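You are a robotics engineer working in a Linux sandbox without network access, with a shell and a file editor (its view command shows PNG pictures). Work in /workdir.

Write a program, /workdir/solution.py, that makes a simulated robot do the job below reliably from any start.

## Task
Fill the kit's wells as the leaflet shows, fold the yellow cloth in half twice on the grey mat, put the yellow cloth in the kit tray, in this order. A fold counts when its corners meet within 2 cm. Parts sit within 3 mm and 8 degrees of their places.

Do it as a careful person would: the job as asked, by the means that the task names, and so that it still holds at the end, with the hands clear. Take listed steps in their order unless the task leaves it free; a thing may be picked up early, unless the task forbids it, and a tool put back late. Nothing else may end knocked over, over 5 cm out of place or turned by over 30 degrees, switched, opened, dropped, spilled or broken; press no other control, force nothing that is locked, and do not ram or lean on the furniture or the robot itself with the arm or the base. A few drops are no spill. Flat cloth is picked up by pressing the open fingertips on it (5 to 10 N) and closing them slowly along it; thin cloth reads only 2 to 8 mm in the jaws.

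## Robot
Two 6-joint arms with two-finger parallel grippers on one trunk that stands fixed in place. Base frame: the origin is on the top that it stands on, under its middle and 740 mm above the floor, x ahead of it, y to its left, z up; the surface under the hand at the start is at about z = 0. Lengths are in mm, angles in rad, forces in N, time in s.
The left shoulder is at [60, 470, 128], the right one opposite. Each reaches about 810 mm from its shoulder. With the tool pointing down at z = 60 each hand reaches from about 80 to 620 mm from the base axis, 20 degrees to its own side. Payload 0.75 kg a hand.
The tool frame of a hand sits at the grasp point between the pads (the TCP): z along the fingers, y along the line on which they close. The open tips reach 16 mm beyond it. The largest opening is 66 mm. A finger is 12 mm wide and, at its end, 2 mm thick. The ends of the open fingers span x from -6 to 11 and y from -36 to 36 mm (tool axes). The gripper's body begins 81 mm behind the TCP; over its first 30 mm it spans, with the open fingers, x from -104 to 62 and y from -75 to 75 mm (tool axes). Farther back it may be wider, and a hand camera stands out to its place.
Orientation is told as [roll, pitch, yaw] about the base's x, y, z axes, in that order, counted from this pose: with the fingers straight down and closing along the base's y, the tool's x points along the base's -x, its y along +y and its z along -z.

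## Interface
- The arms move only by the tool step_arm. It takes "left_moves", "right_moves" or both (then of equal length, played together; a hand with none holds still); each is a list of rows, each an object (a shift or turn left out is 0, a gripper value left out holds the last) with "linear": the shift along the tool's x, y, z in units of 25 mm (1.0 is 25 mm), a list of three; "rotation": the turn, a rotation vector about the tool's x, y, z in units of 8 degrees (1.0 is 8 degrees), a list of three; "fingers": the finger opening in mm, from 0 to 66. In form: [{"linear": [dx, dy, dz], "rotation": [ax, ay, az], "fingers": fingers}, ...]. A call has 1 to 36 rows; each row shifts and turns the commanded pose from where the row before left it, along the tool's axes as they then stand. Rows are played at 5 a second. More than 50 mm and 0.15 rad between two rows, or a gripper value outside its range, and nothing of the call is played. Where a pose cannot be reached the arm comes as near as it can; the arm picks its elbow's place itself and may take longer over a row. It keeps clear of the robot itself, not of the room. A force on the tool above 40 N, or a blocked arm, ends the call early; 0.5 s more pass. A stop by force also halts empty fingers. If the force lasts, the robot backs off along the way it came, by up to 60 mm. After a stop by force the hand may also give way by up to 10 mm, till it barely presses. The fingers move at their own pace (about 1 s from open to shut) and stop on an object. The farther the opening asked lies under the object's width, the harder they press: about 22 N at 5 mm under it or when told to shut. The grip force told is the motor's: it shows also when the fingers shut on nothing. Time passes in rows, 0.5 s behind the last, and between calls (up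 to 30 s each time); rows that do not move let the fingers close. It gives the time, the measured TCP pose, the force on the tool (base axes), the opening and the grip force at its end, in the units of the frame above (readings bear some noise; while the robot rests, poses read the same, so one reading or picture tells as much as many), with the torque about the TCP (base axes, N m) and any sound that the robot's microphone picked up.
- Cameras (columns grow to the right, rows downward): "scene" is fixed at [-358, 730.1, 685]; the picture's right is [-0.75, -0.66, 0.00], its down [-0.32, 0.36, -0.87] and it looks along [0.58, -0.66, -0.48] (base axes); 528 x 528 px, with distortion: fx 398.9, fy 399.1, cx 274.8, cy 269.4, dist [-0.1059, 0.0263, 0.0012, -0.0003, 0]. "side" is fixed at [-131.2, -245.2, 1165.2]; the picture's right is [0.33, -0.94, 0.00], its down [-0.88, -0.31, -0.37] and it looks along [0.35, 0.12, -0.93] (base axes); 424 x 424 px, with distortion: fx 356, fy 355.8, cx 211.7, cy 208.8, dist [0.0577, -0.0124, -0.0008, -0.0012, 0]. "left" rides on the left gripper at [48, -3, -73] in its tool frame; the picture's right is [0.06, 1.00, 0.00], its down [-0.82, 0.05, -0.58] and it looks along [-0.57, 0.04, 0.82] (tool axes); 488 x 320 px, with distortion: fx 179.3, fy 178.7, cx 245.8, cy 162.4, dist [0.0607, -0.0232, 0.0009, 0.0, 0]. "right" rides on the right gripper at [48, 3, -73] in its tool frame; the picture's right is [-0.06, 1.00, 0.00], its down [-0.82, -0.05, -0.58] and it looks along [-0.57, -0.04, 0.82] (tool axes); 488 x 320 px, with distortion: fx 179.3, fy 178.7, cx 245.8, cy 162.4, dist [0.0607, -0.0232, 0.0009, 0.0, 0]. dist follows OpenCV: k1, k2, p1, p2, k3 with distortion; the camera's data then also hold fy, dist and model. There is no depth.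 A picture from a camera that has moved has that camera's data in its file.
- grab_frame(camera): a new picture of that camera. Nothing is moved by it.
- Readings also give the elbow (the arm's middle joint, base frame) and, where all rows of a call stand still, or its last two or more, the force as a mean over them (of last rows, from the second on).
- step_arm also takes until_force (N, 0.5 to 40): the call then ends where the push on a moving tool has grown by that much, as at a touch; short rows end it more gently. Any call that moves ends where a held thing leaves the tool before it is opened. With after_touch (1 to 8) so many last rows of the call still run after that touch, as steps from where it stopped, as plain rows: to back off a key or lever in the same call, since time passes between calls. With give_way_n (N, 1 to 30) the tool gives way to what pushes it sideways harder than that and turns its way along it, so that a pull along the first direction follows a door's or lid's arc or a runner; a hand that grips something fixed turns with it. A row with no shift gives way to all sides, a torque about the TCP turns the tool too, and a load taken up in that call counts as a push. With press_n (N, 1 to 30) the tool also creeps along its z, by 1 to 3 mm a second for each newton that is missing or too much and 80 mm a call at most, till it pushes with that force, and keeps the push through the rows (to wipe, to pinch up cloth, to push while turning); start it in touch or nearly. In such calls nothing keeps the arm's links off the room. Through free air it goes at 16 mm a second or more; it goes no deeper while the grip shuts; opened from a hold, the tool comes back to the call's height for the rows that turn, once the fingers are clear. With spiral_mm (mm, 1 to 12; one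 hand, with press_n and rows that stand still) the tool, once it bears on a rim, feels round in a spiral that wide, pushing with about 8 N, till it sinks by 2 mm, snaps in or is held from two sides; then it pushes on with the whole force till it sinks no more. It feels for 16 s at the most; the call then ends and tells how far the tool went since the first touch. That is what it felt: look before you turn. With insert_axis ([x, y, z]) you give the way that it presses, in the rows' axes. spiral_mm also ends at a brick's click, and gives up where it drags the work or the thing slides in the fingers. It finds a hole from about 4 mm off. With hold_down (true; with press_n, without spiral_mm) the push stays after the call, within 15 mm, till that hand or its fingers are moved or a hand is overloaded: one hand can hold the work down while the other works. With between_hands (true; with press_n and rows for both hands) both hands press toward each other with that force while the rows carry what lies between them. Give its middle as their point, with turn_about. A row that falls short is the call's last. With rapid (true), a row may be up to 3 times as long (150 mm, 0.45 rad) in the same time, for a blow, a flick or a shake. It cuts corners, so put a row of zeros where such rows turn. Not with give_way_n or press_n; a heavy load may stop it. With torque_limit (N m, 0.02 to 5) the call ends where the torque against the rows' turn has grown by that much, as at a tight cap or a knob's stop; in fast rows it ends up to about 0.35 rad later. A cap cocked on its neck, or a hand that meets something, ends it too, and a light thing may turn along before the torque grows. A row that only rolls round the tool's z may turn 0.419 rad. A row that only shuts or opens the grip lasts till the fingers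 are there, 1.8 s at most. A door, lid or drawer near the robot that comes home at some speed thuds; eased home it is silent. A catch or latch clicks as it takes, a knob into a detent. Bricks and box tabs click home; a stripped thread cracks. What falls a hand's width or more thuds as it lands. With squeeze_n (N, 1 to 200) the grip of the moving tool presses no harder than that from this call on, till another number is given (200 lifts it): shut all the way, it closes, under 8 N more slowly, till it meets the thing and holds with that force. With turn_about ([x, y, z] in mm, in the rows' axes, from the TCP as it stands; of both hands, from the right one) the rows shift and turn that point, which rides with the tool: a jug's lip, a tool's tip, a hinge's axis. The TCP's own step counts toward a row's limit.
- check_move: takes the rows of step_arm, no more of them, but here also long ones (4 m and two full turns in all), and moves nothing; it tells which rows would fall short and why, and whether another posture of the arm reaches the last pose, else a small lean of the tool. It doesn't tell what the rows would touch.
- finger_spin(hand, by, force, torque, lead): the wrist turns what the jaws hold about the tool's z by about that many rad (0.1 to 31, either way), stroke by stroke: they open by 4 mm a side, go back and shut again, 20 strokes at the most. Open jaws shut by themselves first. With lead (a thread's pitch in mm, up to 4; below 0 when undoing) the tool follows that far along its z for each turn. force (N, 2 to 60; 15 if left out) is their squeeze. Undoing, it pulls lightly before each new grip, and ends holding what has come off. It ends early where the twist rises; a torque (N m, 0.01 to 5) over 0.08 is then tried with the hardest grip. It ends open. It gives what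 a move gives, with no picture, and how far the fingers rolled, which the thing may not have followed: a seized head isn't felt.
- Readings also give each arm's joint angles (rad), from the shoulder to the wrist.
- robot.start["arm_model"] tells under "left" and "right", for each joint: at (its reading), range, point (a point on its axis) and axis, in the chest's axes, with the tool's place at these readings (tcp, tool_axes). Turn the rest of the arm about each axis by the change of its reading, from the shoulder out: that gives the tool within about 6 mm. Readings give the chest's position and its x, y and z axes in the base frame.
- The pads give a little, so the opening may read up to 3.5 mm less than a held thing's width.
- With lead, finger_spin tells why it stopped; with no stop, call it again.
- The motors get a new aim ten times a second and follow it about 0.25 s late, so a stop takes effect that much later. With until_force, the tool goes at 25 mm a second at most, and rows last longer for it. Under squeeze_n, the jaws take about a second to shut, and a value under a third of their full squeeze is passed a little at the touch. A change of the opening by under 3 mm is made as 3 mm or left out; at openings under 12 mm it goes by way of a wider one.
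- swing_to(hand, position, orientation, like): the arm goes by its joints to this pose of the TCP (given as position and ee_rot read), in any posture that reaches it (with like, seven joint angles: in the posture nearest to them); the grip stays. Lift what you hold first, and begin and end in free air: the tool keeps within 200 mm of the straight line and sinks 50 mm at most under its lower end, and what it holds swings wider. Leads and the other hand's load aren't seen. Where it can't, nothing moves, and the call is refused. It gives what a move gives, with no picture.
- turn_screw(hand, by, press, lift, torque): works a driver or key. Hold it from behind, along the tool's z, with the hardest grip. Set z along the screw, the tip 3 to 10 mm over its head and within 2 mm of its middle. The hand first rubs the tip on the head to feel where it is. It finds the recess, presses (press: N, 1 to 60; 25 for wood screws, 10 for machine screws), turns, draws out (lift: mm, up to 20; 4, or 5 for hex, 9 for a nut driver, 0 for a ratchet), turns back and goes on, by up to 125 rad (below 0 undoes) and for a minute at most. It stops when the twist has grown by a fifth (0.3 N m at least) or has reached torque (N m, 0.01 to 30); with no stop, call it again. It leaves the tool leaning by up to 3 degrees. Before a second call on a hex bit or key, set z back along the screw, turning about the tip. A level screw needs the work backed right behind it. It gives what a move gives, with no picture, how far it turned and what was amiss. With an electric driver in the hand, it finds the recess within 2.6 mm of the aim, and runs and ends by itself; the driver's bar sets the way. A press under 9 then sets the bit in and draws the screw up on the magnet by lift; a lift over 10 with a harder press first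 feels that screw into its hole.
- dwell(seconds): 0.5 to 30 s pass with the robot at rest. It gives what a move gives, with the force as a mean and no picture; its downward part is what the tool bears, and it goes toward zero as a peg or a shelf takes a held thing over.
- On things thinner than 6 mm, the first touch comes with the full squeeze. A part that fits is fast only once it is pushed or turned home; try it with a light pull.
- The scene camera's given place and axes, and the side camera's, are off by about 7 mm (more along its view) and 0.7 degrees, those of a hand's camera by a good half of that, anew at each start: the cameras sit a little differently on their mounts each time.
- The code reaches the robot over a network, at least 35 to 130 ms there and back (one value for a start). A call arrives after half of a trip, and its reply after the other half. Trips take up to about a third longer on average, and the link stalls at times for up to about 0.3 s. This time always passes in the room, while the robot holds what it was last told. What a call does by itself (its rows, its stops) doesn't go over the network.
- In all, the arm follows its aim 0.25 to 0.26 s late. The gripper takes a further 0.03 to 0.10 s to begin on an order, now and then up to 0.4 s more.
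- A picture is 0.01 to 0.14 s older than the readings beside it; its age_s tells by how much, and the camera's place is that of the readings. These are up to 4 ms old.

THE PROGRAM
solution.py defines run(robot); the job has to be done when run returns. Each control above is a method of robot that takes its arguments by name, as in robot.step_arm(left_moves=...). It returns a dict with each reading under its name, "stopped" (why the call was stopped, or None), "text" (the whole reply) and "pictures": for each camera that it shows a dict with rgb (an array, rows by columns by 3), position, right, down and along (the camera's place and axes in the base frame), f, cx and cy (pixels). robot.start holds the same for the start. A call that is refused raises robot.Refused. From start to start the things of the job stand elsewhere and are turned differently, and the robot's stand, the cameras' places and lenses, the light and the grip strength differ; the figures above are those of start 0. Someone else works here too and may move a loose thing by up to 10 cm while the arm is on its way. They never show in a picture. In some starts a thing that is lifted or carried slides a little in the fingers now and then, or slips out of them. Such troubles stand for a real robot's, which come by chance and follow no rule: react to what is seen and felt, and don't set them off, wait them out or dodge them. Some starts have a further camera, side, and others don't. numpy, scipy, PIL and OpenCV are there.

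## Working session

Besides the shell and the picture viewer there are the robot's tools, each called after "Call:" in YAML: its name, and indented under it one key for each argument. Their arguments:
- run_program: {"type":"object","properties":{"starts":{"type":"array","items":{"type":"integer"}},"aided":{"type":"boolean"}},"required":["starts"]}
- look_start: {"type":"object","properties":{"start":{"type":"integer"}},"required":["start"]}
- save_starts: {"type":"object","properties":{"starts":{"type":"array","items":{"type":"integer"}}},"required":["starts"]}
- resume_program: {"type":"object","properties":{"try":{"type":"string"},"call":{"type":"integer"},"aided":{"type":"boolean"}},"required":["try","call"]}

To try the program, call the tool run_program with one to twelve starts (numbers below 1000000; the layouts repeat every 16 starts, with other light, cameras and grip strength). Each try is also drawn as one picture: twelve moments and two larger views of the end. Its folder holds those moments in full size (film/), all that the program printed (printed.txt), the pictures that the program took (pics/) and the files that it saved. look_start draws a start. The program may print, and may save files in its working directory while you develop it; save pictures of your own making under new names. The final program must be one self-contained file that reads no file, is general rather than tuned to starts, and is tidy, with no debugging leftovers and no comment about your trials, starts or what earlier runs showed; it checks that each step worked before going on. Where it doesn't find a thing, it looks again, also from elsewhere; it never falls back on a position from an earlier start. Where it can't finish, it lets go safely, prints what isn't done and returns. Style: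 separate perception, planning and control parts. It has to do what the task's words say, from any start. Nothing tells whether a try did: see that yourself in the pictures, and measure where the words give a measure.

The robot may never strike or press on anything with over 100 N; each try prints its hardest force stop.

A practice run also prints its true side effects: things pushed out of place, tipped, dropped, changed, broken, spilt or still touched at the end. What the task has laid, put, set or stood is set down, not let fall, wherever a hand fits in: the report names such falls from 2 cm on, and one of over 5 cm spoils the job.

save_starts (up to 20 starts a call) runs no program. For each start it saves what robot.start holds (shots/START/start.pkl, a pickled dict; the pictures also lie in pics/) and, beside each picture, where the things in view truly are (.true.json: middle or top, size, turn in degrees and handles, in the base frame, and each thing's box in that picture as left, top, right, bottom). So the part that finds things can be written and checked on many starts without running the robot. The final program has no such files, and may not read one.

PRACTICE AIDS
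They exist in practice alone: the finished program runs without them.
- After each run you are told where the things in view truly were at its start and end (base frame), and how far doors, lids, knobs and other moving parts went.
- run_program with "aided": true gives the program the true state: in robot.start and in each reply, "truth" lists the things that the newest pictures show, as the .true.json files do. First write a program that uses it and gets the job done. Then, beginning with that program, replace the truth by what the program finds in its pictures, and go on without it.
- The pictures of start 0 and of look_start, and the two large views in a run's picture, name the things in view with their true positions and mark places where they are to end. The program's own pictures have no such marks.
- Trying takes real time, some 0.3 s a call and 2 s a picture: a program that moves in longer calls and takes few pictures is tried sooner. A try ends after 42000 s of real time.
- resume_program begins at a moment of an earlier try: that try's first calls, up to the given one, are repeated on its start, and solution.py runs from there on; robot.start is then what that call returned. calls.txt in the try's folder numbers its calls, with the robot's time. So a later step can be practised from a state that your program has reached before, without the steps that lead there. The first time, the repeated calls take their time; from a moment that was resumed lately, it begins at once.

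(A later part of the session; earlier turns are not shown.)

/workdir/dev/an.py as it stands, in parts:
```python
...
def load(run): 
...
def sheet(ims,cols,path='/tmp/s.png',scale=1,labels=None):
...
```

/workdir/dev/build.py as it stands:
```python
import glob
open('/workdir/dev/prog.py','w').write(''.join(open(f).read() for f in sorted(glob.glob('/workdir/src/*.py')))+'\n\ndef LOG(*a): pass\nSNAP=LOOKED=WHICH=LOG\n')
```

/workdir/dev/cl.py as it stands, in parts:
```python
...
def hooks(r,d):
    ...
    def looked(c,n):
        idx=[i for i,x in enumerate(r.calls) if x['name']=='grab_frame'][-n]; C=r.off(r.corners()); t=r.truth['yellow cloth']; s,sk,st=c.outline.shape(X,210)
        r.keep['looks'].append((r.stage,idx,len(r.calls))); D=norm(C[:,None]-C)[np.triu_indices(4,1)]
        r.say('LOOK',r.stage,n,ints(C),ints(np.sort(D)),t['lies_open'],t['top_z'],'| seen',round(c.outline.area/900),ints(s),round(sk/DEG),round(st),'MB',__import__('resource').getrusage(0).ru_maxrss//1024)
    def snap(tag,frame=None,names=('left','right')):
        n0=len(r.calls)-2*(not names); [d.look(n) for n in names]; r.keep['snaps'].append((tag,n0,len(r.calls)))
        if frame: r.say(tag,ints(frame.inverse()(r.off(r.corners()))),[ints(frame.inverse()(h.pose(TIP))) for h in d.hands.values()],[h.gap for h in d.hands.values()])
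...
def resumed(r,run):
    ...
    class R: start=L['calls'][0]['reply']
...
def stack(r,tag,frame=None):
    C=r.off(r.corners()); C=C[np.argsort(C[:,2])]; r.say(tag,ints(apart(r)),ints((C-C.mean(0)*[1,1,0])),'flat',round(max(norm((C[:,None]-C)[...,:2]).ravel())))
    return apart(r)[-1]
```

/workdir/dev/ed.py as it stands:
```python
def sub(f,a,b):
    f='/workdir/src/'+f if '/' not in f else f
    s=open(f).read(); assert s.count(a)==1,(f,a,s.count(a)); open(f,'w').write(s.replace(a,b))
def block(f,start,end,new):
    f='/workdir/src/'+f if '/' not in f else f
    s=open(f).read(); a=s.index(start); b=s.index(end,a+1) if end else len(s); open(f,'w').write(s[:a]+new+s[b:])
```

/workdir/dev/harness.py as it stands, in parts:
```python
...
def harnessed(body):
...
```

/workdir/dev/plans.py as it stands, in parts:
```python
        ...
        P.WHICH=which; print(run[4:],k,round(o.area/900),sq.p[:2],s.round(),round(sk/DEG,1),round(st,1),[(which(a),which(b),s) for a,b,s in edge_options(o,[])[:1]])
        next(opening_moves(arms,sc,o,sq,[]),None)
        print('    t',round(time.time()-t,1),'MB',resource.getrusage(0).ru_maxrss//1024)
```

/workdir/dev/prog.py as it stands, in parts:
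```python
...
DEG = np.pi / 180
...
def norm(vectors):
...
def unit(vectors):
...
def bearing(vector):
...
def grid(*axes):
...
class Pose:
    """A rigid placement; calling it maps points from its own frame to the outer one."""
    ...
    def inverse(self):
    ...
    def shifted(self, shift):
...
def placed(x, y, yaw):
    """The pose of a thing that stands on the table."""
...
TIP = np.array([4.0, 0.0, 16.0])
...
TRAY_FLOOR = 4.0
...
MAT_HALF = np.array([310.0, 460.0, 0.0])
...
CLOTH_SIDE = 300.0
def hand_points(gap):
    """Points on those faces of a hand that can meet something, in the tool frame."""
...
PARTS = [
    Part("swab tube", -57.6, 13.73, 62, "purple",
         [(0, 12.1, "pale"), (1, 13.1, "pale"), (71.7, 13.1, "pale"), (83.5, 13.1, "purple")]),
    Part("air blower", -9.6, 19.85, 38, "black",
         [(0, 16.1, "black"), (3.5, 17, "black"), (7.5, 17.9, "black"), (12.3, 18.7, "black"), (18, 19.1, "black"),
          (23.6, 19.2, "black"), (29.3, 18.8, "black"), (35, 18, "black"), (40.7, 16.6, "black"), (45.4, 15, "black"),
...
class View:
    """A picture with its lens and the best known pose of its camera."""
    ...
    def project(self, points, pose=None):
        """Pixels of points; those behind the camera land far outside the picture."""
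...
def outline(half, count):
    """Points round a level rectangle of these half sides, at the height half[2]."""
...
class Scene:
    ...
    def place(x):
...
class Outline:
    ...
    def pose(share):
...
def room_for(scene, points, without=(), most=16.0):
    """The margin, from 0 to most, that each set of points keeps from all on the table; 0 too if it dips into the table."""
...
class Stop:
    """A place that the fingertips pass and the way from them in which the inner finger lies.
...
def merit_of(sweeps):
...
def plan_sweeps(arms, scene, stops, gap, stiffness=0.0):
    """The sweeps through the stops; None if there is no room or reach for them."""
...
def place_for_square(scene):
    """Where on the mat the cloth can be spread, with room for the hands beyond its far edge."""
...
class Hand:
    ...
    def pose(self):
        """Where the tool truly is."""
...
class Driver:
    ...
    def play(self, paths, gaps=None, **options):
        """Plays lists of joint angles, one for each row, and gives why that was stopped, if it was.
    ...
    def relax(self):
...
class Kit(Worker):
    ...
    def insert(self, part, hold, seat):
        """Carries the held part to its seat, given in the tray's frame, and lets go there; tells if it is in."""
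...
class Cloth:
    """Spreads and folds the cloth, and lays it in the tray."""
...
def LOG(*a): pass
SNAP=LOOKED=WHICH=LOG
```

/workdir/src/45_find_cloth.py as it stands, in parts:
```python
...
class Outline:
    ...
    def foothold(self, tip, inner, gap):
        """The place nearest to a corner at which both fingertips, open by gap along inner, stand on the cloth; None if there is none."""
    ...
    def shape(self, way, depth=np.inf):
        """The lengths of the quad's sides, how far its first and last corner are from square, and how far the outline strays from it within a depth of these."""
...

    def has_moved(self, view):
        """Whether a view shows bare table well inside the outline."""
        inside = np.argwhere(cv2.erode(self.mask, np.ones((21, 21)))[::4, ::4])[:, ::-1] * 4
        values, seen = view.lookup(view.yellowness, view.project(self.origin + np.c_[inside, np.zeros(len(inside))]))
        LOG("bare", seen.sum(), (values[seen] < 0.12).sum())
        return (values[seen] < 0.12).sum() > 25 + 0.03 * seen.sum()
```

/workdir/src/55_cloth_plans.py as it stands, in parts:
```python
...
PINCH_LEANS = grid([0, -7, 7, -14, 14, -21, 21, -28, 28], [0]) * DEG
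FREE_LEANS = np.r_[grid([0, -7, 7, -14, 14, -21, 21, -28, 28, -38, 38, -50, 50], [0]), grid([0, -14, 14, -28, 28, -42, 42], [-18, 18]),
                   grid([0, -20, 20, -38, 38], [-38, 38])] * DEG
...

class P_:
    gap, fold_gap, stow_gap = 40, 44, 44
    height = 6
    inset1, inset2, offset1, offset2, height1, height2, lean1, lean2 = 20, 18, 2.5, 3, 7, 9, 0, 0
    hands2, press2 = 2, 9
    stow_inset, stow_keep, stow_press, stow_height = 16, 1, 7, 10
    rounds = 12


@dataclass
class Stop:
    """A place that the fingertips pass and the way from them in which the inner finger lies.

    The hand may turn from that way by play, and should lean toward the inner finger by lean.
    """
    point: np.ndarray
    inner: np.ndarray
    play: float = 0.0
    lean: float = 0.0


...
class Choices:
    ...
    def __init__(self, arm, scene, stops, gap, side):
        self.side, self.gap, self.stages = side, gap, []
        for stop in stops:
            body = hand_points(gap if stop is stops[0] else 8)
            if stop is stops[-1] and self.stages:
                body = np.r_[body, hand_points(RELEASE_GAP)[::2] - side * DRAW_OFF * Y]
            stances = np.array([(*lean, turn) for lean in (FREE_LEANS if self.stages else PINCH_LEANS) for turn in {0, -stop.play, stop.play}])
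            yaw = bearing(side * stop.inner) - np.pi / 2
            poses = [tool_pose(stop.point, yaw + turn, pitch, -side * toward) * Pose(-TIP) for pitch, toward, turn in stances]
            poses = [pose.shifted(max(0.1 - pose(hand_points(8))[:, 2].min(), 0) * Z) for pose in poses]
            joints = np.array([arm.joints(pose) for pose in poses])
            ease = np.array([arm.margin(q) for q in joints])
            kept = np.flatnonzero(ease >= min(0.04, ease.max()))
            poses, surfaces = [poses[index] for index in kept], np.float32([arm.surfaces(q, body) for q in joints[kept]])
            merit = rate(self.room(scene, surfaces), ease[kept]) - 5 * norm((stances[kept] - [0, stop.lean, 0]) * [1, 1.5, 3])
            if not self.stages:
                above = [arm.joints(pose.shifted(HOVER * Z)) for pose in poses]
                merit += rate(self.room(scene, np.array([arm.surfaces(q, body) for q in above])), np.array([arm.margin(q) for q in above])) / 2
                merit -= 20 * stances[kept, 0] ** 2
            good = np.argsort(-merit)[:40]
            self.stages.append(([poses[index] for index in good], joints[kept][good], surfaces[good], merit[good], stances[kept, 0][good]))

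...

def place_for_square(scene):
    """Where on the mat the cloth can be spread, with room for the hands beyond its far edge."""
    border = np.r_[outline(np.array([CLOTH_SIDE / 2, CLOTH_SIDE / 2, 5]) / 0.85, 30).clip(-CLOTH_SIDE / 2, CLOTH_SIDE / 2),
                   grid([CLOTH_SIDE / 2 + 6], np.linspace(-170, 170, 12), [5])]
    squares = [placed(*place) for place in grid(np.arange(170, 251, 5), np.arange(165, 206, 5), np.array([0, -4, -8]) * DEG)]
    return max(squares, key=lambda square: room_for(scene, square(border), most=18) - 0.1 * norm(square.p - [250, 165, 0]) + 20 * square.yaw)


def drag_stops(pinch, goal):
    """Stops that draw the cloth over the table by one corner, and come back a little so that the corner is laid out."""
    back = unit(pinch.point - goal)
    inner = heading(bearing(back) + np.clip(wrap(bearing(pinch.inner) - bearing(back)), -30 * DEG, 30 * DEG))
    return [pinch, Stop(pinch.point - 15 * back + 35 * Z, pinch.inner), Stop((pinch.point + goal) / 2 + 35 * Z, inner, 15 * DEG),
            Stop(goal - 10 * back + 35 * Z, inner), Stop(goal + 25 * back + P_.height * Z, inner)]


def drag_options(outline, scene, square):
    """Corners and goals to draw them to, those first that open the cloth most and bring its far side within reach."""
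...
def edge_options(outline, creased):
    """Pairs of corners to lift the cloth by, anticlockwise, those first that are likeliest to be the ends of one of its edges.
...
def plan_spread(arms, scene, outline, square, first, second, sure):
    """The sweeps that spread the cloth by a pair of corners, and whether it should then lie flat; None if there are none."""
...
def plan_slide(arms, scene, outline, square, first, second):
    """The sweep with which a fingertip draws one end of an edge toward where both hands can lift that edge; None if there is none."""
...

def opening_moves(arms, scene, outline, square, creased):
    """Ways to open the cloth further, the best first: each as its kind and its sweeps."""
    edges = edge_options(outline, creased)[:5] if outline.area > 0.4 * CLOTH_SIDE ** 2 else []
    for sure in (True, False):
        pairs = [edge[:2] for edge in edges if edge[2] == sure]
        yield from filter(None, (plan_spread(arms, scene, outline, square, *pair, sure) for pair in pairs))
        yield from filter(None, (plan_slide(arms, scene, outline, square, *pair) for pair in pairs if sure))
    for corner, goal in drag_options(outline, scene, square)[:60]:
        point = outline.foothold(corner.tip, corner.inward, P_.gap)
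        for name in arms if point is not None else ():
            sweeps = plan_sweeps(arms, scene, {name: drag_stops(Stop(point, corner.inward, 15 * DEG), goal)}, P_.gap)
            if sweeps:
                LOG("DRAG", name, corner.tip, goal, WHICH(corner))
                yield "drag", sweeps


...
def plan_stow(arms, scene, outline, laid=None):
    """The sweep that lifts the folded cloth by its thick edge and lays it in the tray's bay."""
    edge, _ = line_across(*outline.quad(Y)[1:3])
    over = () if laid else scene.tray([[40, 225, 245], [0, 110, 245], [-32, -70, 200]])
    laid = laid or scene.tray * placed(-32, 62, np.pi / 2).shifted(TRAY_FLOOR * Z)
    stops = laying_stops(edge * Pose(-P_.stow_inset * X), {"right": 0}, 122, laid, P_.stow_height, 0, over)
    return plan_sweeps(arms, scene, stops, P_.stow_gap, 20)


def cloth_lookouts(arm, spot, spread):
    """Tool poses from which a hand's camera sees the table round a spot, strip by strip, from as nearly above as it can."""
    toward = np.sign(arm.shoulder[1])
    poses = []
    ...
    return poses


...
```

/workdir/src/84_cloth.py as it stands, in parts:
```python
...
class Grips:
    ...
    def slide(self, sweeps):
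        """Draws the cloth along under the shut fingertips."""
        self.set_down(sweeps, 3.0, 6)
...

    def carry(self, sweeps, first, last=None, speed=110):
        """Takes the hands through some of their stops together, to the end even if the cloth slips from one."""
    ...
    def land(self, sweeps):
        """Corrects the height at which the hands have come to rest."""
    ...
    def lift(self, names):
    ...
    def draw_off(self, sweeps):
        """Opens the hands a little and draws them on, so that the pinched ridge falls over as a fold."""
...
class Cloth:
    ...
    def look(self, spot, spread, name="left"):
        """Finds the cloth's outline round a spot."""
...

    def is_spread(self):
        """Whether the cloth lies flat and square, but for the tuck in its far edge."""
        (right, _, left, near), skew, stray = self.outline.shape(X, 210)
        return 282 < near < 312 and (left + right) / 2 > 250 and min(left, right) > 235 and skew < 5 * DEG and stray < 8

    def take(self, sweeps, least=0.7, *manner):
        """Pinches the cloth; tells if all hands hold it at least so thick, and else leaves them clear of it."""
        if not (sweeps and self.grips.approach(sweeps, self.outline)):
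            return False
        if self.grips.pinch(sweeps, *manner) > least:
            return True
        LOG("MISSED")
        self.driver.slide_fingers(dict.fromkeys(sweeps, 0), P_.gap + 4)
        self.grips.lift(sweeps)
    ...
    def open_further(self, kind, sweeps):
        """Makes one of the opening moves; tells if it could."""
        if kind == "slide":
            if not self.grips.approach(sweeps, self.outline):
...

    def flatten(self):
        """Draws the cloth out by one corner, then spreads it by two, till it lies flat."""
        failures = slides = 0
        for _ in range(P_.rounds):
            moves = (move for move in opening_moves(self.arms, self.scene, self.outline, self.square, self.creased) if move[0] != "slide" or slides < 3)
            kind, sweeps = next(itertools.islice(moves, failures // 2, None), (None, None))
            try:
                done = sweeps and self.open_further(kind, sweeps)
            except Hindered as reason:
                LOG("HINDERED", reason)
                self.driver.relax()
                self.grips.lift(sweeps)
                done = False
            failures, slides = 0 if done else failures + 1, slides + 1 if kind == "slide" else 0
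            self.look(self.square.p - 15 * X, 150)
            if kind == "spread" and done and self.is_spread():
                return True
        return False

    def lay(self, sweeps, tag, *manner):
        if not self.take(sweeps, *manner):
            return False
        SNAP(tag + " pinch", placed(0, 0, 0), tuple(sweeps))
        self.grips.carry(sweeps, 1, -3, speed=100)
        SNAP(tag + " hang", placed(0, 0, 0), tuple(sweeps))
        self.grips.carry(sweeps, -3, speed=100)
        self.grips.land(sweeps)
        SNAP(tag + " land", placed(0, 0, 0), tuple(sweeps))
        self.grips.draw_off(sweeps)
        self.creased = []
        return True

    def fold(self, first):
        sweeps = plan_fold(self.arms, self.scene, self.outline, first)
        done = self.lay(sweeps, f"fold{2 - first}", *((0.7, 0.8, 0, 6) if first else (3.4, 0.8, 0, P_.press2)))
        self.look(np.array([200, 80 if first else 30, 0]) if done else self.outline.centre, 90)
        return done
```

```bash
cd /workdir; cat > /tmp/sq.py <<'E'
import sys; sys.path.insert(0,'/workdir/dev')
from an import *
import time,re
seen={}
for f in sorted(glob.glob('/workdir/runs/02[45]_start*/log.pkl')+glob.glob('/workdir/runs/019_start*/log.pkl')):
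    n=int(re.search(r'start(\d+)',f).group(1))
    if n==60: continue
    seen[n%16]=f
out={}
for k,f in sorted(seen.items()):
    K=pickle.load(open(f,'rb'))['keep']
    if 'scene' not in K: continue
    sc=K['scene']
    for p in PARTS: sc.parts[p]=sc.tray*p.well
    sc.parts={p:v for p,v in sc.parts.items() if any(p is q for q in PARTS)}
    out[k]=(K['arms'],sc); print(k,f[14:25],sc.leaflet.p[:2],round(sc.leaflet.yaw/DEG),sc.tray.p[:2],place_for_square(sc).p[:2])
pickle.dump(out,open('/workdir/dev/scenes.pkl','wb'))
E
python3 /tmp/sq.py
cat > /tmp/sq2.py <<'E'
import sys; sys.path.insert(0,'/workdir/dev')
from an import *
S=pickle.load(open('/workdir/dev/scenes.pkl','rb'))
for k in map(int,sys.argv[1:]):
    arms,sc=S[k]; print('layout',k,sc.leaflet.p[:2])
    for y in (150,170,190):
        row=[]
        for x in (205,220,235,250,265):
            sq=placed(x,y,0); path=[(-175, 300), (-160, 240), (-10, 105), (63, 25), (103, 6)]
            st={n:[Stop(sq([a,s*125,z]),-X) for a,z in path] for n,s in(('right',-1),('left',1))}
            for n,s in(('right',-1),('left',1)): st[n].insert(0,Stop(np.array([280,130+s*125,0.]),-X))
            sw=plan_sweeps(arms,sc,st,40); row.append(sw and round(merit_of(sw)))
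        print(y,row)
E
(python3 /tmp/sq2.py 8 0 > /tmp/a.txt & python3 /tmp/sq2.py 9 14 > /tmp/b.txt; wait); cat /tmp/a.txt /tmp/b.txt
```

```text
0 025_start64 [525.2 -66.4] 1 [ 124.6 -220.5] [245. 165.]
1 024_start49 [527. -74.] 0 [ 124.6 -220.4] [250. 165.]
2 024_start50 [497.  30.] -3 [ 122.7 -220.5] [220. 165.]
3 024_start51 [ 528. -100.] 0 [ 124.6 -224.1] [250. 165.]
4 024_start52 [ 504.  -134.7] -1 [ 128.3 -220.5] [230. 165.]
5 019_start37 [ 527. -130.] -2 [ 125.5 -221. ] [250. 165.]
6 024_start54 [525.  -69.3] 0 [ 124.2 -221.2] [250. 165.]
7 024_start55 [533. -90.] 1 [ 130.2 -219. ] [250. 165.]
8 025_start56 [474.8 -70.4] 0 [  73.5 -220.3] [200. 195.]
9 025_start57 [506. -96.] -1 [ 119.6 -218.3] [230. 165.]
10 025_start58 [536. -86.] -1 [ 125.1 -219.9] [250. 165.]
11 025_start59 [527. -72.] 0 [ 125.4 -221.7] [250. 165.]
13 025_start61 [513.8 -85.6] -4 [ 131.5 -220. ] [245. 170.]
14 025_start62 [518. -38.] 0 [ 121.  -220.6] [240. 165.]
15 025_start63 [ 533. -118.] -1 [ 125.4 -218.2] [250. 165.]
layout 8 [474.8 -70.4]
150 [-50, -42, -47, -51, None]
170 [-56, -43, -48, -57, None]
190 [-59, -45, -52, -57, None]
layout 0 [525.2 -66.4]
150 [-46, -38, -38, -34, -30]
170 [-52, -40, -40, -40, -33]
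190 [-54, -42, -43, -41, -34]
layout 9 [506. -96.]
150 [-47, -38, -42, -34, -33]
170 [-53, -41, -43, -41, -35]
190 [-56, -45, -45, -42, -40]
layout 14 [518. -38.]
150 [-47, -38, -42, -34, -30]
170 [-52, -40, -43, -40, -32]
190 [-56, -42, -45, -41, -34]
```

```bash
cd /workdir; python3 - <<'E'
import sys; sys.path.insert(0,'dev')
from ed import *
f='src/55_cloth_plans.py'
block(f,'class P_:','@dataclass','''class P_:
    gap = 40
    height = 6
    gap1, inset1, offset1, height1 = 44, 20, 2.5, 7
    gap2, offset2, height2, press2 = 56, 5, 9, 7
    stow_in, stow_out, stow_roll, stow_press, stow_height = 36, 8, 7, 5, 10
    unroll = 60
    rounds = 12


''')
sub(f,'''    The hand may turn from that way by play, and should lean toward the inner finger by lean.
    """
    point: np.ndarray
    inner: np.ndarray
    play: float = 0.0
    lean: float = 0.0
''','''    The hand may turn from that way by play; at a pinch its fingers point inward by lean.
    """
    point: np.ndarray
    inner: np.ndarray
    play: float = 0.0
    lean: float = 0.0
''')
sub(f,'''            body = hand_points(gap if stop is stops[0] else 8)
            if stop is stops[-1] and self.stages:''','''            body = tips = hand_points(gap if stop is stops[0] else 8)
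            if stop is stops[-1] and self.stages:''')
sub(f,'''yaw + turn, pitch, -side * toward) * Pose(-TIP)''','''yaw + turn, pitch, -side * (toward + stop.lean)) * Pose(-TIP)''')
sub(f,'''pose(hand_points(8))[:, 2].min()''','''pose(tips)[:, 2].min()''')
sub(f,'''5 * norm((stances[kept] - [0, stop.lean, 0]) * [1, 1.5, 3])''','''5 * norm(stances[kept] * [1, 1.5, 3])''')
block(f,'def place_for_square','def drag_stops','''def place_for_square(scene):
    """Where on the mat the cloth can be spread, with room for the hands beyond its far edge."""
    far_edge = grid([132], np.linspace(-170, 170, 12), [5])
    squares = [placed(x, 165, 0) for x in range(255, 210, -5)]
    return next((square for square in squares if room_for(scene, square(far_edge)) > 10), squares[-1])


''')
block(f,'def opening_moves','def cloth_lookouts','''def plan_unroll(arms, scene, outline):
    """The sweep with which fingertips draw the spread cloth back by its near edge, so that the tuck in the far one rolls out."""
    edge, _ = line_across(*outline.quad(X)[[0, 3]])
    for shift in grid([-P_.unroll, -45], [0, 20, 40, 60], [0]) @ edge.R.T:
        border = outline.points[::10] + shift
        if room_for(scene, border + 3 * Z) > 4 and (abs(scene.mat.inverse()(border)) <= MAT_HALF + 1).all():
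            sweeps = plan_sweeps(arms, scene, {"left": [Stop(edge(25 * X) + step, edge.R[:, 1]) for step in (0, shift)]}, 60, 20)
            if sweeps:
                LOG("UNROLL", shift)
                return "unroll", sweeps
    return None


def opening_moves(arms, scene, outline, square, creased, made):
    """Ways to open the cloth further after the kinds of move already made, the best first: each as its kind and its sweeps."""
    if (made[-1:] == ["spread"] or made[-2:] == ["spread", "unroll"]) and outline.is_spread():
        yield from filter(None, [plan_unroll(arms, scene, outline)])
    edges = edge_options(outline, creased)[:5] if outline.area > 0.4 * CLOTH_SIDE ** 2 else []
    for sure in (True, False):
        pairs = [edge[:2] for edge in edges if edge[2] == sure]
        yield from filter(None, (plan_spread(arms, scene, outline, square, *pair, sure) for pair in pairs))
        yield from filter(None, (plan_slide(arms, scene, outline, square, *pair) for pair in pairs if sure and made[-3:] != 3 * ["slide"]))
    for corner, goal in drag_options(outline, scene, square)[:60]:
        point = outline.foothold(corner.tip, corner.inward, P_.gap)
        for name in arms if point is not None else ():
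            sweeps = plan_sweeps(arms, scene, {name: drag_stops(Stop(point, corner.inward, 15 * DEG), goal)}, P_.gap)
            if sweeps:
                LOG("DRAG", name, corner.tip, goal, WHICH(corner))
                yield "drag", sweeps


# ======================================================================================
# Planning: folding the cloth
# ======================================================================================

def laying_stops(line, spots, hang, laid, height, lean=0.0, by_way_of=()):
    """Stops that pinch the cloth at spots along a frame's y, lift it till it hangs, and lay it down behind another frame.

    Its free end brushes the table in passing and so trails flat, and the rest comes down drawn tight.
    """
    path = [(-hang - 60, hang + 28), (-hang - 32, hang), (-hang + 15, hang - 12), (-22, 26), (0, height)]
    stops = {}
    for name, y in spots.items():
        slack = y - np.sign(y)
        stops[name] = [Stop(line(y * Y), -line.R[:, 0], lean=lean), Stop(line([0, slack, hang + 20]), -line.R[:, 0])]
        stops[name] += [Stop(point, -laid.R[:, 0]) for point in (*by_way_of, *laid([(x, slack, z) for x, z in path]))]
    return stops


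def line_across(start, end):
    """A frame midway between two points with its y toward the second, and half their distance."""
    return placed(*(start + end)[:2] / 2, bearing(np.cross(end - start, Z))), norm(end - start) / 2


def first_plan(arms, scene, options, gap):
    """The sweeps for the first of some sets of stops that has any."""
    sweeps = next(filter(None, (plan_sweeps(arms, scene, stops, gap, 20) for stops in options)), None)
    LOG("PLAN", sweeps and (round(merit_of(sweeps)), {n: (s.poses[-1](TIP), np.round(s.poses[0].R[:, 2] * 100), np.round(s.poses[-1].R[:, 2] * 100)) for n, s in sweeps.items()}))
    return sweeps


def plan_first_fold(arms, scene, outline):
    """The sweeps that pinch the flat cloth at both ends of its middle line, so that its halves hang together, and lay it down so."""
    tips = outline.quad(X)
    line, half = line_across(*tips[[0, 3]] + (148 - P_.offset1) * unit(tips[[1, 2]] - tips[[0, 3]]))
    spots = {"right": P_.inset1 - half, "left": half - P_.inset1}
    places = [placed(x, y, 0) for x in (300, 285, 270) for y in (100, 130, 160)]
    return first_plan(arms, scene, (laying_stops(line, spots, 155 - P_.gap1 / 2, laid, P_.height1) for laid in places), P_.gap1)


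def plan_second_fold(arms, scene, outline):
    """The sweep that pinches both layers of the strip in its middle, and lays it down with the new fold toward the tray."""
    tips = outline.quad(-Y)
    sides = tips[[1, 2]] - tips[[0, 3]]
    line, _ = line_across(*tips[[0, 3]] + sides / 2 - P_.offset2 * unit(sides))
    places = [placed(x, y, -np.pi / 2) for x in (205, 225, 185) for y in (35, 60)]
    return first_plan(arms, scene, (laying_stops(line, {"left": 0}, 157 - P_.gap2 / 2, laid, P_.height2) for laid in places), P_.gap2)


def plan_stow(arms, scene, outline, laid=None):
    """The sweep that lifts the folded cloth by its thick edge and lays it in the tray's bay."""
    edge, _ = line_across(*outline.quad(-Y)[1:3])
    line = edge * Pose((P_.stow_out - P_.stow_in) / 2 * X)
    ways = [(placed(-32, -66, -np.pi / 2), [[40, 190, 250], [-10, 130, 230]]), (placed(-32, 66, np.pi / 2), [[40, 190, 250], [0, 90, 250], [-32, -70, 200]])]
    ways = [(laid, ())] if laid else [(scene.tray * place.shifted(TRAY_FLOOR * Z), scene.tray(over)) for place, over in ways]
    options = (laying_stops(line, {"right": 0}, 162 - P_.stow_in, laid, P_.stow_height, P_.stow_roll * DEG, over) for laid, over in ways)
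    return first_plan(arms, scene, options, P_.stow_in + P_.stow_out)


''')
f='src/45_find_cloth.py'
sub(f,'''    def has_moved(self, view):''','''    def is_spread(self):
        """Whether the cloth lies flat and square, but for a tuck in its far edge."""
        (right, _, left, near), skew, stray = self.shape(X, 180)
        return 280 < near < 312 and min(left, right) > 215 and skew < 8 * DEG and stray < 11

    def is_flat(self):
        sides, skew, stray = self.shape(X)
        return sides.min() > 286 and sides.max() < 312 and skew < 3.5 * DEG and stray < 8

    def has_moved(self, view):''')
f='src/84_cloth.py'
block(f,'    def is_spread(self):','    def take(','')
sub(f,'''        if kind == "slide":''','''        if kind in ("slide", "unroll"):''')
sub(f,'''"""Draws the cloth along under the shut fingertips."""''','''"""Draws the cloth along under the fingertips."""''')
sub(f,'''dict.fromkeys(sweeps, 0), P_.gap + 4)''','''dict.fromkeys(sweeps, 0), max(sweep.gap for sweep in sweeps.values()) + 4)''')
block(f,'    def flatten(self):',None,'''    def flatten(self):
        """Draws the cloth out by one corner, spreads it by two and rolls out its tuck; gives the first fold's sweeps once it lies flat."""
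        failures, made = 0, []
        for _ in range(P_.rounds):
            sweeps = self.outline.is_flat() and plan_first_fold(self.arms, self.scene, self.outline)
            if sweeps:
                return sweeps
            moves = opening_moves(self.arms, self.scene, self.outline, self.square, self.creased, made)
            kind, sweeps = next(itertools.islice(moves, failures // 2, None), (None, None))
            try:
                done = sweeps and self.open_further(kind, sweeps)
            except Hindered as reason:
                LOG("HINDERED", reason)
                self.driver.relax()
                self.grips.lift(sweeps)
                done = False
            failures, made = (0, made + [kind]) if done else (failures + 1, made)
            self.look(self.square.p - (55 if kind == "unroll" else 20) * X, 150)
        return None

    def lay(self, sweeps, tag, *manner):
        if not self.take(sweeps, *manner):
            return False
        SNAP(tag + " pinch", placed(0, 0, 0), ())
        self.grips.carry(sweeps, 1, -4, speed=100)
        SNAP(tag + " hang", placed(0, 0, 0), ())
        self.grips.carry(sweeps, -4, speed=100)
        self.grips.land(sweeps)
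        SNAP(tag + " land", placed(0, 0, 0), ())
        self.grips.draw_off(sweeps)
        self.creased = []
        return True

    def look_behind(self, sweeps):
        """Finds the outline of the folded cloth where the sweeps have laid it."""
        end, way = (np.mean([sweep.poses[index](TIP) for sweep in sweeps.values()], 0) for index in (-1, -3))
        self.look((end + way) / 2, 90 if len(sweeps) == 2 else 50, "right" if end[1] < -100 else "left")
''')
sub('dev/cl.py','''        n0=len(r.calls)-2*(not names); [d.look(n) for n in names]; r.keep['snaps'].append((tag,n0,len(r.calls)))''',
'''        n0=len(r.calls); [d.look(n) for n in names or ('scene',)]; r.keep['snaps'].append((tag,n0,len(r.calls)))''')
sub('dev/cl.py','s,sk,st=c.outline.shape(X,210)','s,sk,st=c.outline.shape(X)')
sub('dev/plans.py','sq,[]),None)','sq,[],[]),None)')
E
python3 dev/build.py
cat > /tmp/pl.py <<'E'
import sys; sys.path.insert(0,'/workdir/dev')
from an import *
import time
S=pickle.load(open('/workdir/dev/scenes.pkl','rb'))
P.LOG=lambda *a: print('   ',*[str(x).replace('array','') for x in a])
class O:
    def __init__(s,c,hx,hy):
        s.t=np.array(c)+np.array([[-hx,-hy,0],[hx,-hy,0],[hx,hy,0],[-hx,hy,0]],float); s.points=np.concatenate([np.linspace(a,b,300) for a,b in zip(s.t,np.roll(s.t,-1,0))])
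    def quad(s,way): return np.roll(s.t,-(unit(np.roll(s.t,-1,0)-s.t)@way).argmax(),0)
for k in map(int,sys.argv[1:]):
    arms,sc=S[k]; sc.parts={p:sc.tray*p.well for p in PARTS}; sq=place_for_square(sc); print('layout',k,sq.p); t=time.time()
    u=plan_unroll(arms,sc,O(sq.p-20*X,130,148)); sh=u[1]['left'].poses[1].p-u[1]['left'].poses[0].p
    a=plan_first_fold(arms,sc,O(sq.p+sh,148,148)); e=np.mean([s.poses[-1](TIP) for s in a.values()],0)*[1,1,0]
    b=plan_second_fold(arms,sc,O(e-50*X,74,148)); e=b['left'].poses[-1](TIP)*[1,1,0]
    c=plan_stow(arms,sc,O(e+45*Y,74,74)); plan_stow(arms,sc,O(e+45*Y,74,74),placed(205,35,-np.pi/2)); print('   t',round(time.time()-t))
E
(python3 /tmp/pl.py 8 0 2 4 > /tmp/a.txt 2>&1 & python3 /tmp/pl.py 9 14 13 7 > /tmp/b.txt 2>&1; wait); cat /tmp/a.txt /tmp/b.txt
```

```text
layout 8 [230. 165.   0.]
    UNROLL [-60.  40.   0.]
    PLAN (-32, {'left': (([300., 227.,   7.]), ([   0.,    0., -100.]), ([   0.,    0., -100.])), 'right': (([300., -27.,   7.]), ([ -0.,  12., -99.]), ([ 31.,  23., -92.]))})
    PLAN (-5, {'left': (([205.,  35.,   9.]), ([   0.,    0., -100.]), ([   0.,    0., -100.]))})
    PLAN (-21, {'right': (([  41.6, -286.3,   14. ]), ([  0., -12., -99.]), ([  0., -31., -95.]))})
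    PLAN (-37, {'right': (([205.,  35.,  10.]), ([ 12., -12., -99.]), ([ 24.,   0., -97.]))})
   t 3
layout 0 [255. 165.   0.]
    UNROLL [-60.  20.   0.]
    PLAN (-27, {'left': (([300., 227.,   7.]), ([   0.,    0., -100.]), ([   0.,    0., -100.])), 'right': (([300., -27.,   7.]), ([ -0.,  12., -99.]), ([ -0.,  12., -99.]))})
    PLAN (-5, {'left': (([205.,  35.,   9.]), ([   0.,    0., -100.]), ([   0.,    0., -100.]))})
    PLAN (-12, {'right': (([  93.1, -286.7,   14. ]), ([  0., -12., -99.]), ([  0., -31., -95.]))})
    PLAN (-37, {'right': (([205.,  35.,  10.]), ([ 12., -12., -99.]), ([ 24.,   0., -97.]))})
   t 4
layout 2 [250. 165.   0.]
    UNROLL [-60.  40.   0.]
    PLAN (-29, {'left': (([300., 227.,   7.]), ([   0.,    0., -100.]), ([   0.,    0., -100.])), 'right': (([300., -27.,   7.]), ([ -0.,  12., -99.]), ([ -0.,  12., -99.]))})
    PLAN (-5, {'left': (([205.,  35.,   9.]), ([   0.,    0., -100.]), ([   0.,    0., -100.]))})
    PLAN (-12, {'right': (([  89.9, -286.1,   14. ]), ([  0., -12., -99.]), ([ -0., -31., -95.]))})
    PLAN (-36, {'right': (([205.,  35.,  10.]), ([ 24., -12., -96.]), ([ 24.,   0., -97.]))})
   t 4
layout 4 [255. 165.   0.]
    UNROLL [-60.  20.   0.]
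    PLAN (-27, {'left': (([300., 227.,   7.]), ([   0.,    0., -100.]), ([   0.,    0., -100.])), 'right': (([300., -27.,   7.]), ([ -0.,  12., -99.]), ([ -0.,  12., -99.]))})
    PLAN (-5, {'left': (([205.,  35.,   9.]), ([   0.,    0., -100.]), ([   0.,    0., -100.]))})
    PLAN (-12, {'right': (([  96.3, -286.5,   14. ]), ([  0., -12., -99.]), ([  0., -31., -95.]))})
    PLAN (-35, {'right': (([205.,  35.,  10.]), ([ 24., -12., -96.]), ([ 24.,   0., -97.]))})
   t 4
layout 9 [255. 165.   0.]
    UNROLL [-60.  20.   0.]
    PLAN (-29, {'left': (([300., 227.,   7.]), ([   0.,    0., -100.]), ([   0.,    0., -100.])), 'right': (([300., -27.,   7.]), ([ -0.,  24., -97.]), ([ -0.,  24., -97.]))})
    PLAN (-5, {'left': (([205.,  35.,   9.]), ([   0.,    0., -100.]), ([   0.,    0., -100.]))})
    PLAN (-12, {'right': (([  87.6, -284.3,   14. ]), ([  0., -12., -99.]), ([ -0., -31., -95.]))})
    PLAN (-38, {'right': (([205.,  35.,  10.]), ([ 12., -12., -99.]), ([ 24.,   0., -97.]))})
   t 3
layout 14 [255. 165.   0.]
    UNROLL [-60.  20.   0.]
    PLAN (-27, {'left': (([300., 227.,   7.]), ([   0.,    0., -100.]), ([   0.,    0., -100.])), 'right': (([300., -27.,   7.]), ([ -0.,  12., -99.]), ([ -0.,  12., -99.]))})
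    PLAN (-5, {'left': (([205.,  35.,   9.]), ([   0.,    0., -100.]), ([   0.,    0., -100.]))})
    PLAN (-12, {'right': (([  88.1, -286.2,   14. ]), ([  0., -12., -99.]), ([ -0., -31., -95.]))})
    PLAN (-37, {'right': (([205.,  35.,  10.]), ([ 12., -12., -99.]), ([ 24.,   0., -97.]))})
   t 4
layout 13 [255. 165.   0.]
    UNROLL [-60.  20.   0.]
    PLAN (-27, {'left': (([300., 227.,   7.]), ([   0.,    0., -100.]), ([   0.,    0., -100.])), 'right': (([300., -27.,   7.]), ([ -0.,  12., -99.]), ([ -0.,  12., -99.]))})
    PLAN (-5, {'left': (([205.,  35.,   9.]), ([   0.,    0., -100.]), ([   0.,    0., -100.]))})
    PLAN (-12, {'right': (([  99.8, -286.1,   14. ]), ([  0., -12., -99.]), ([  0., -31., -95.]))})
    PLAN (-37, {'right': (([205.,  35.,  10.]), ([ 12., -12., -99.]), ([ 24.,   0., -97.]))})
   t 3
layout 7 [255. 165.   0.]
    UNROLL [-60.  20.   0.]
    PLAN (-27, {'left': (([300., 227.,   7.]), ([   0.,    0., -100.]), ([   0.,    0., -100.])), 'right': (([300., -27.,   7.]), ([ -0.,  12., -99.]), ([ -0.,  12., -99.]))})
    PLAN (-5, {'left': (([205.,  35.,   9.]), ([   0.,    0., -100.]), ([   0.,    0., -100.]))})
    PLAN (-12, {'right': (([  98.4, -285.1,   14. ]), ([  0., -12., -99.]), ([  0., -31., -95.]))})
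    PLAN (-37, {'right': (([205.,  35.,  10.]), ([ 12., -12., -99.]), ([ 24.,   0., -97.]))})
   t 3
```

```bash
cd /workdir; python3 - <<'E'
import sys; sys.path.insert(0,'dev')
from ed import *
f='src/55_cloth_plans.py'
sub(f,'''    The hand may turn from that way by play; at a pinch its fingers point inward by lean.
    """
    point: np.ndarray
    inner: np.ndarray
    play: float = 0.0
    lean: float = 0.0
''','''    The hand may turn from that way by play.  If a slant is given, the fingers point inward by just that angle.
    """
    point: np.ndarray
    inner: np.ndarray
    play: float = 0.0
    slant: float = None
''')
sub(f,'''            stances = np.array([(*lean, turn) for lean in (FREE_LEANS if self.stages else PINCH_LEANS) for turn in {0, -stop.play, stop.play}])
''','''            leans = FREE_LEANS if self.stages and stop.slant is None else PINCH_LEANS - [0, stop.slant or 0]
            stances = np.array([(*lean, turn) for lean in leans for turn in {0, -stop.play, stop.play}])
''')
sub(f,'-side * (toward + stop.lean))','-side * toward)')
block(f,'def laying_stops','def line_across','''def laying_stops(line, spots, hang, laid, height, slant=0.0, by_way_of=()):
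    """Stops that pinch the cloth at spots along a frame's y, lift it till it hangs, and lay it down behind another frame.

    Its free end brushes the table in passing and so trails flat, and the rest comes down drawn tight.
    """
    stops = {}
    for name, y in spots.items():
        slack, back = y - np.sign(y), -laid.R[:, 0]
        sweep = laid([(-hang - 60, slack, hang + 28), (-hang - 32, slack, hang), (-hang + 15, slack, hang - 12)])
        stops[name] = ([Stop(line(y * Y), -line.R[:, 0], slant=slant), Stop(line([0, slack, hang + 20]), -line.R[:, 0])]
                       + [Stop(point, back) for point in (*by_way_of, *sweep)]
                       + [Stop(point, back, slant=P_.slant * DEG) for point in laid([(-22, slack, 26), (0, slack, height)])])
    return stops


''')
sub(f,"    unroll = 60\n","    unroll, slant = 60, 0\n")
sub(f,'''    options = (laying_stops(line, {"right": 0}, 162''','''    options = (laying_stops(line, {"right" if len(over) else "left": 0}, 162''')
sub(f,'placed(-32, -66, -np.pi / 2)','placed(-32, -62, -np.pi / 2)')
sub(f,'placed(-32, 66, np.pi / 2)','placed(-32, 62, np.pi / 2)')
E
python3 dev/build.py
(python3 /tmp/pl.py 8 0  > /tmp/a.txt 2>&1 & python3 /tmp/pl.py 9 14  > /tmp/b.txt 2>&1; wait); cat /tmp/a.txt /tmp/b.txt
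cat > exps/031.py <<'E'
import sys; sys.path.insert(0,'/workdir/dev')
from cl import *
def body(r):
    d,scene,views=resumed(r,'025_start62')
    c=Cloth(d,scene,views); c.look(np.array([200,80,0]),90)
    sw=plan_second_fold(c.arms,scene,c.outline)
    if not c.lay(sw,'fold2',0.7,0.8,0,P_.press2): return
    r.stage='fold2'; c.look_behind(sw)
    if stack(r,'RESULT2')>45: return
    sw=plan_stow(c.arms,scene,c.outline)
    if not c.lay(sw,'stow',0.7,1.5,1,P_.stow_press): return
    r.stage='stow'; c.look_behind(sw); stack(r,'RESULT3')
run=harnessed(body)
E
python3 - <<'E'
import sys; sys.path.insert(0,'/workdir/dev')
from ed import *
sub('dev/cl.py',"C=C[np.argsort(C[:,2])]; ","")
E
cp exps/031.py solution.py
```

```text
layout 8 [230. 165.   0.]
    UNROLL [-60.  40.   0.]
    PLAN (-39, {'left': (([300., 227.,   7.]), ([   0.,    0., -100.]), ([   0.,    0., -100.])), 'right': (([300., -27.,   7.]), ([ -0.,  12., -99.]), ([ -0.,  12., -99.]))})
    PLAN (-5, {'left': (([205.,  35.,   9.]), ([   0.,    0., -100.]), ([   0.,    0., -100.]))})
    PLAN (-27, {'right': (([  41.6, -282.3,   14. ]), ([ -0.,  12., -99.]), ([   0.,    0., -100.]))})
    PLAN (-6, {'left': (([205.,  35.,  10.]), ([ -0.,  12., -99.]), ([   0.,    0., -100.]))})
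   t 3
layout 0 [255. 165.   0.]
    UNROLL [-60.  20.   0.]
    PLAN (-27, {'left': (([300., 227.,   7.]), ([   0.,    0., -100.]), ([   0.,    0., -100.])), 'right': (([300., -27.,   7.]), ([ -0.,  12., -99.]), ([ -0.,  12., -99.]))})
    PLAN (-5, {'left': (([205.,  35.,   9.]), ([   0.,    0., -100.]), ([   0.,    0., -100.]))})
    PLAN (-22, {'right': (([  93.1, -282.7,   14. ]), ([ -0.,  12., -99.]), ([   0.,    0., -100.]))})
    PLAN (-6, {'left': (([205.,  35.,  10.]), ([ -0.,  12., -99.]), ([   0.,    0., -100.]))})
   t 3
layout 9 [255. 165.   0.]
    UNROLL [-60.  20.   0.]
    PLAN (-29, {'left': (([300., 227.,   7.]), ([   0.,    0., -100.]), ([   0.,    0., -100.])), 'right': (([300., -27.,   7.]), ([ -0.,  24., -97.]), ([ -0.,  24., -97.]))})
    PLAN (-5, {'left': (([205.,  35.,   9.]), ([   0.,    0., -100.]), ([   0.,    0., -100.]))})
    PLAN (-20, {'right': (([  87.6, -280.3,   14. ]), ([ -0.,  12., -99.]), ([   0.,    0., -100.]))})
    PLAN (-6, {'left': (([205.,  35.,  10.]), ([ -0.,  12., -99.]), ([   0.,    0., -100.]))})
   t 3
layout 14 [255. 165.   0.]
    UNROLL [-60.  20.   0.]
    PLAN (-27, {'left': (([300., 227.,   7.]), ([   0.,    0., -100.]), ([   0.,    0., -100.])), 'right': (([300., -27.,   7.]), ([ -0.,  12., -99.]), ([ -0.,  12., -99.]))})
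    PLAN (-5, {'left': (([205.,  35.,   9.]), ([   0.,    0., -100.]), ([   0.,    0., -100.]))})
    PLAN (-22, {'right': (([  88.2, -282.2,   14. ]), ([ -0.,  12., -99.]), ([   0.,    0., -100.]))})
    PLAN (-6, {'left': (([205.,  35.,  10.]), ([ -0.,  12., -99.]), ([   0.,    0., -100.]))})
   t 3
```

Call:
resume_program:
  try: "025_start62"
  call: 241
  aided: true

```text
start 62: the program ran to its end; ended at 424 s after 62 calls; force stops 0; side effects: none; picture: runs/031_start62/film.png
truly, at the start (base frame, mm): swab tube middle [343.0, -132.0, 42.0], turned 14.0 degrees; air blower middle [367.0, -382.0, 49.0], turned 29.0 degrees; dust brush middle [375.0, -299.0, 35.0], turned 90.0 degrees; spray bottle middle [348.0, -453.0, 51.0], turned 174.0 degrees; putty jar middle [326.0, -239.0, 23.0], turned -9.0 degrees; yellow cloth middle [129.0, 65.0, 21.0], its own corners [[45.0, 128.0, 8.0], [110.0, 61.0, 1.0], [87.0, 5.0, 12.0], [231.0, 154.0, 1.0]], 30% lying open; grey mat top [272.0, -70.0, 0.0], turned -90.0 degrees; kit tray top [93.0, -220.0, 4.0], turned -90.0 degrees; kit tray middle [125.0, -220.0, 15.0], turned -90.0 degrees; scrap tray middle [237.0, 685.0, 12.0], turned -90.0 degrees; leaflet middle [436.0, 860.0, 133.0], turned -90.0 degrees; new charging board middle [107.0, 700.0, 15.0], turned -90.0 degrees; parts board middle [107.0, 700.0, 7.0], turned -90.0 degrees
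truly, at the end (base frame, mm): swab tube middle [225.0, -278.0, 46.0], turned 14.0 degrees; air blower middle [225.0, -230.0, 53.0], turned 73.0 degrees; dust brush middle [225.0, -320.0, 39.0], turned 104.0 degrees; spray bottle middle [226.0, -121.0, 55.0], turned -127.0 degrees; putty jar middle [227.0, -175.0, 27.0], turned 5.0 degrees; yellow cloth middle [88.0, -229.0, 12.0], its own corners [[3.0, -206.0, 5.0], [42.0, -154.0, 5.0], [21.0, -143.0, 5.0], [16.0, -174.0, 10.0]], 29% lying open; grey mat top [272.0, -70.0, 0.0], turned -90.0 degrees; kit tray top [93.0, -220.0, 4.0], turned -90.0 degrees; kit tray middle [125.0, -220.0, 15.0], turned -90.0 degrees; scrap tray middle [237.0, 685.0, 12.0], turned -90.0 degrees; new charging board middle [107.0, 700.0, 15.0], turned -90.0 degrees; parts board middle [107.0, 700.0, 7.0], turned -90.0 degrees
```

```bash
cd /workdir; cat runs/031_start62/log.txt | cut -c1-240
```

```text
[12 358s] LOOK heap 4 [[134, 225, 3], [133, -68, 3], [137, -70, 3], [132, 228, 2]] [4, 4, 293, 295, 296, 298] 0.52 12.0 | seen 48 [147, 296, 148, 296] 0 4 MB 160
[12 358s] PLAN (-6, {'left': (array([205.,  35.,   9.]), array([   0.,    0., -100.]), array([   0.,    0., -100.]))})
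[14 363s] bare 1891 0
[17 367s] touch left [ 0.3 -0.1  2.8] [ 0.5 -1.4 12. ]
[19 371s] pinched l [ 0.2 -0.1  2.8] 10N gap 9.7
[20 371s] fold2 pinch [[131, 198, 3], [137, -48, 4], [139, -51, 3], [133, 208, 2]] [[202, 85, 3], [258, -335, 211]] [9.7, 65.7]
[22 375s] fold2 hang [[153, 224, 33], [149, 211, 16], [135, 220, 16], [177, 229, 17]] [[204, 223, 157], [258, -335, 211]] [9.4, 65.7]
[25 380s] landed {'left': (array([-0.9, -1.4,  0.1]), 9.5)}
[26 380s] fold2 land [[158, 163, 5], [137, 166, 1], [131, 171, 3], [173, 173, 6]] [[204, 34, 9], [258, -335, 211]] [9.5, 65.7]
[37 390s] LOOK fold2 4 [[149, 100, 7], [132, 106, 1], [127, 111, 3], [163, 112, 7]] [7, 18, 19, 24, 32, 36] 0.29 20.0 | seen 26 [147, 155, 167, 151] 4 16 MB 167
[37 390s] RESULT2 [7, 18, 19, 24, 32, 36] [[6, -7, 7], [-11, -2, 1], [-16, 3, 3], [20, 5, 7]] flat 36
[37 390s] PLAN (-42, {'right': (array([  88.2, -282.2,   14. ]), array([ 36.,  12., -93.]), array([   0.,    0., -100.]))})
[40 397s] bare 801 0
[43 401s] touch right [-0.1  0.2  1.2] [-1.1  1.3  2.2]
[45 404s] pinched r [0.2 1.  0.4] 4N gap 4.3
[46 404s] stow pinch [[142, 90, 7], [128, 111, 1], [123, 116, 2], [157, 115, 8]] [[296, 403, 214], [210, -9, 8]] [65.9, 4.3]
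[48 409s] stow hang [[54, -67, 52], [36, -115, 9], [15, -103, 12], [57, -91, 31]] [[296, 404, 214], [92, -97, 156]] [65.9, 4.1]
[50 413s] landed {'right': (array([ 0.1,  0.8, -0.3]), 4.5)}
[51 413s] stow land [[3, -195, 5], [39, -153, 5], [18, -141, 5], [12, -170, 9]] [[296, 404, 214], [88, -281, 14]] [65.9, 4.5]
[62 424s] LOOK stow 4 [[-1, -205, 5], [39, -153, 5], [18, -142, 5], [12, -173, 10]] [24, 32, 33, 35, 65, 66] 0.29 26.0 | seen 27 [159, 166, 137, 170] 11 11 MB 171
[62 424s] RESULT3 [24, 32, 33, 35, 65, 66] [[-18, -37, 5], [22, 15, 5], [1, 26, 5], [-5, -5, 10]] flat 66
[62 424s] real 456
```

```bash
cd /workdir; cat > dev/scn.py <<'E'
import sys,re; sys.path.insert(0,'/workdir/dev')
from an import *
# usage: scn.py pattern cols RUN... : crops of the fixed-camera snaps round the cloth
ims=[];lab=[]
for run in sys.argv[3:]:
    L=load(run)
    for tag,a,b in L['keep'].get('snaps',[]):
        if re.search(sys.argv[1],tag):
            for c in L['calls'][a:b]:
                if c['name']=='grab_frame':
                    v=View(c['reply']['pictures'][c['kw']['camera']]); im=v.rgb
                    if c['kw']['camera'] in('scene','side'):
                        p=v.project(np.array(c['truth']['yellow cloth']['centre'],float)); im=cv2.getRectSubPix(im,(130,130),tuple(map(float,p))); im=cv2.resize(im,(390,390),interpolation=cv2.INTER_CUBIC)
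                    else: im=im[:260,50:440]
                    ims.append(im); lab.append(f"{run[9:]} {tag}")
sheet(ims,int(sys.argv[2]),labels=lab)
E
python3 dev/scn.py . 3 031_start62; cp /tmp/s.png /tmp/s1.png; python3 dev/snaps.py '^(fold2|stow)$' 4 031_start62
```

```text
(no output)
```

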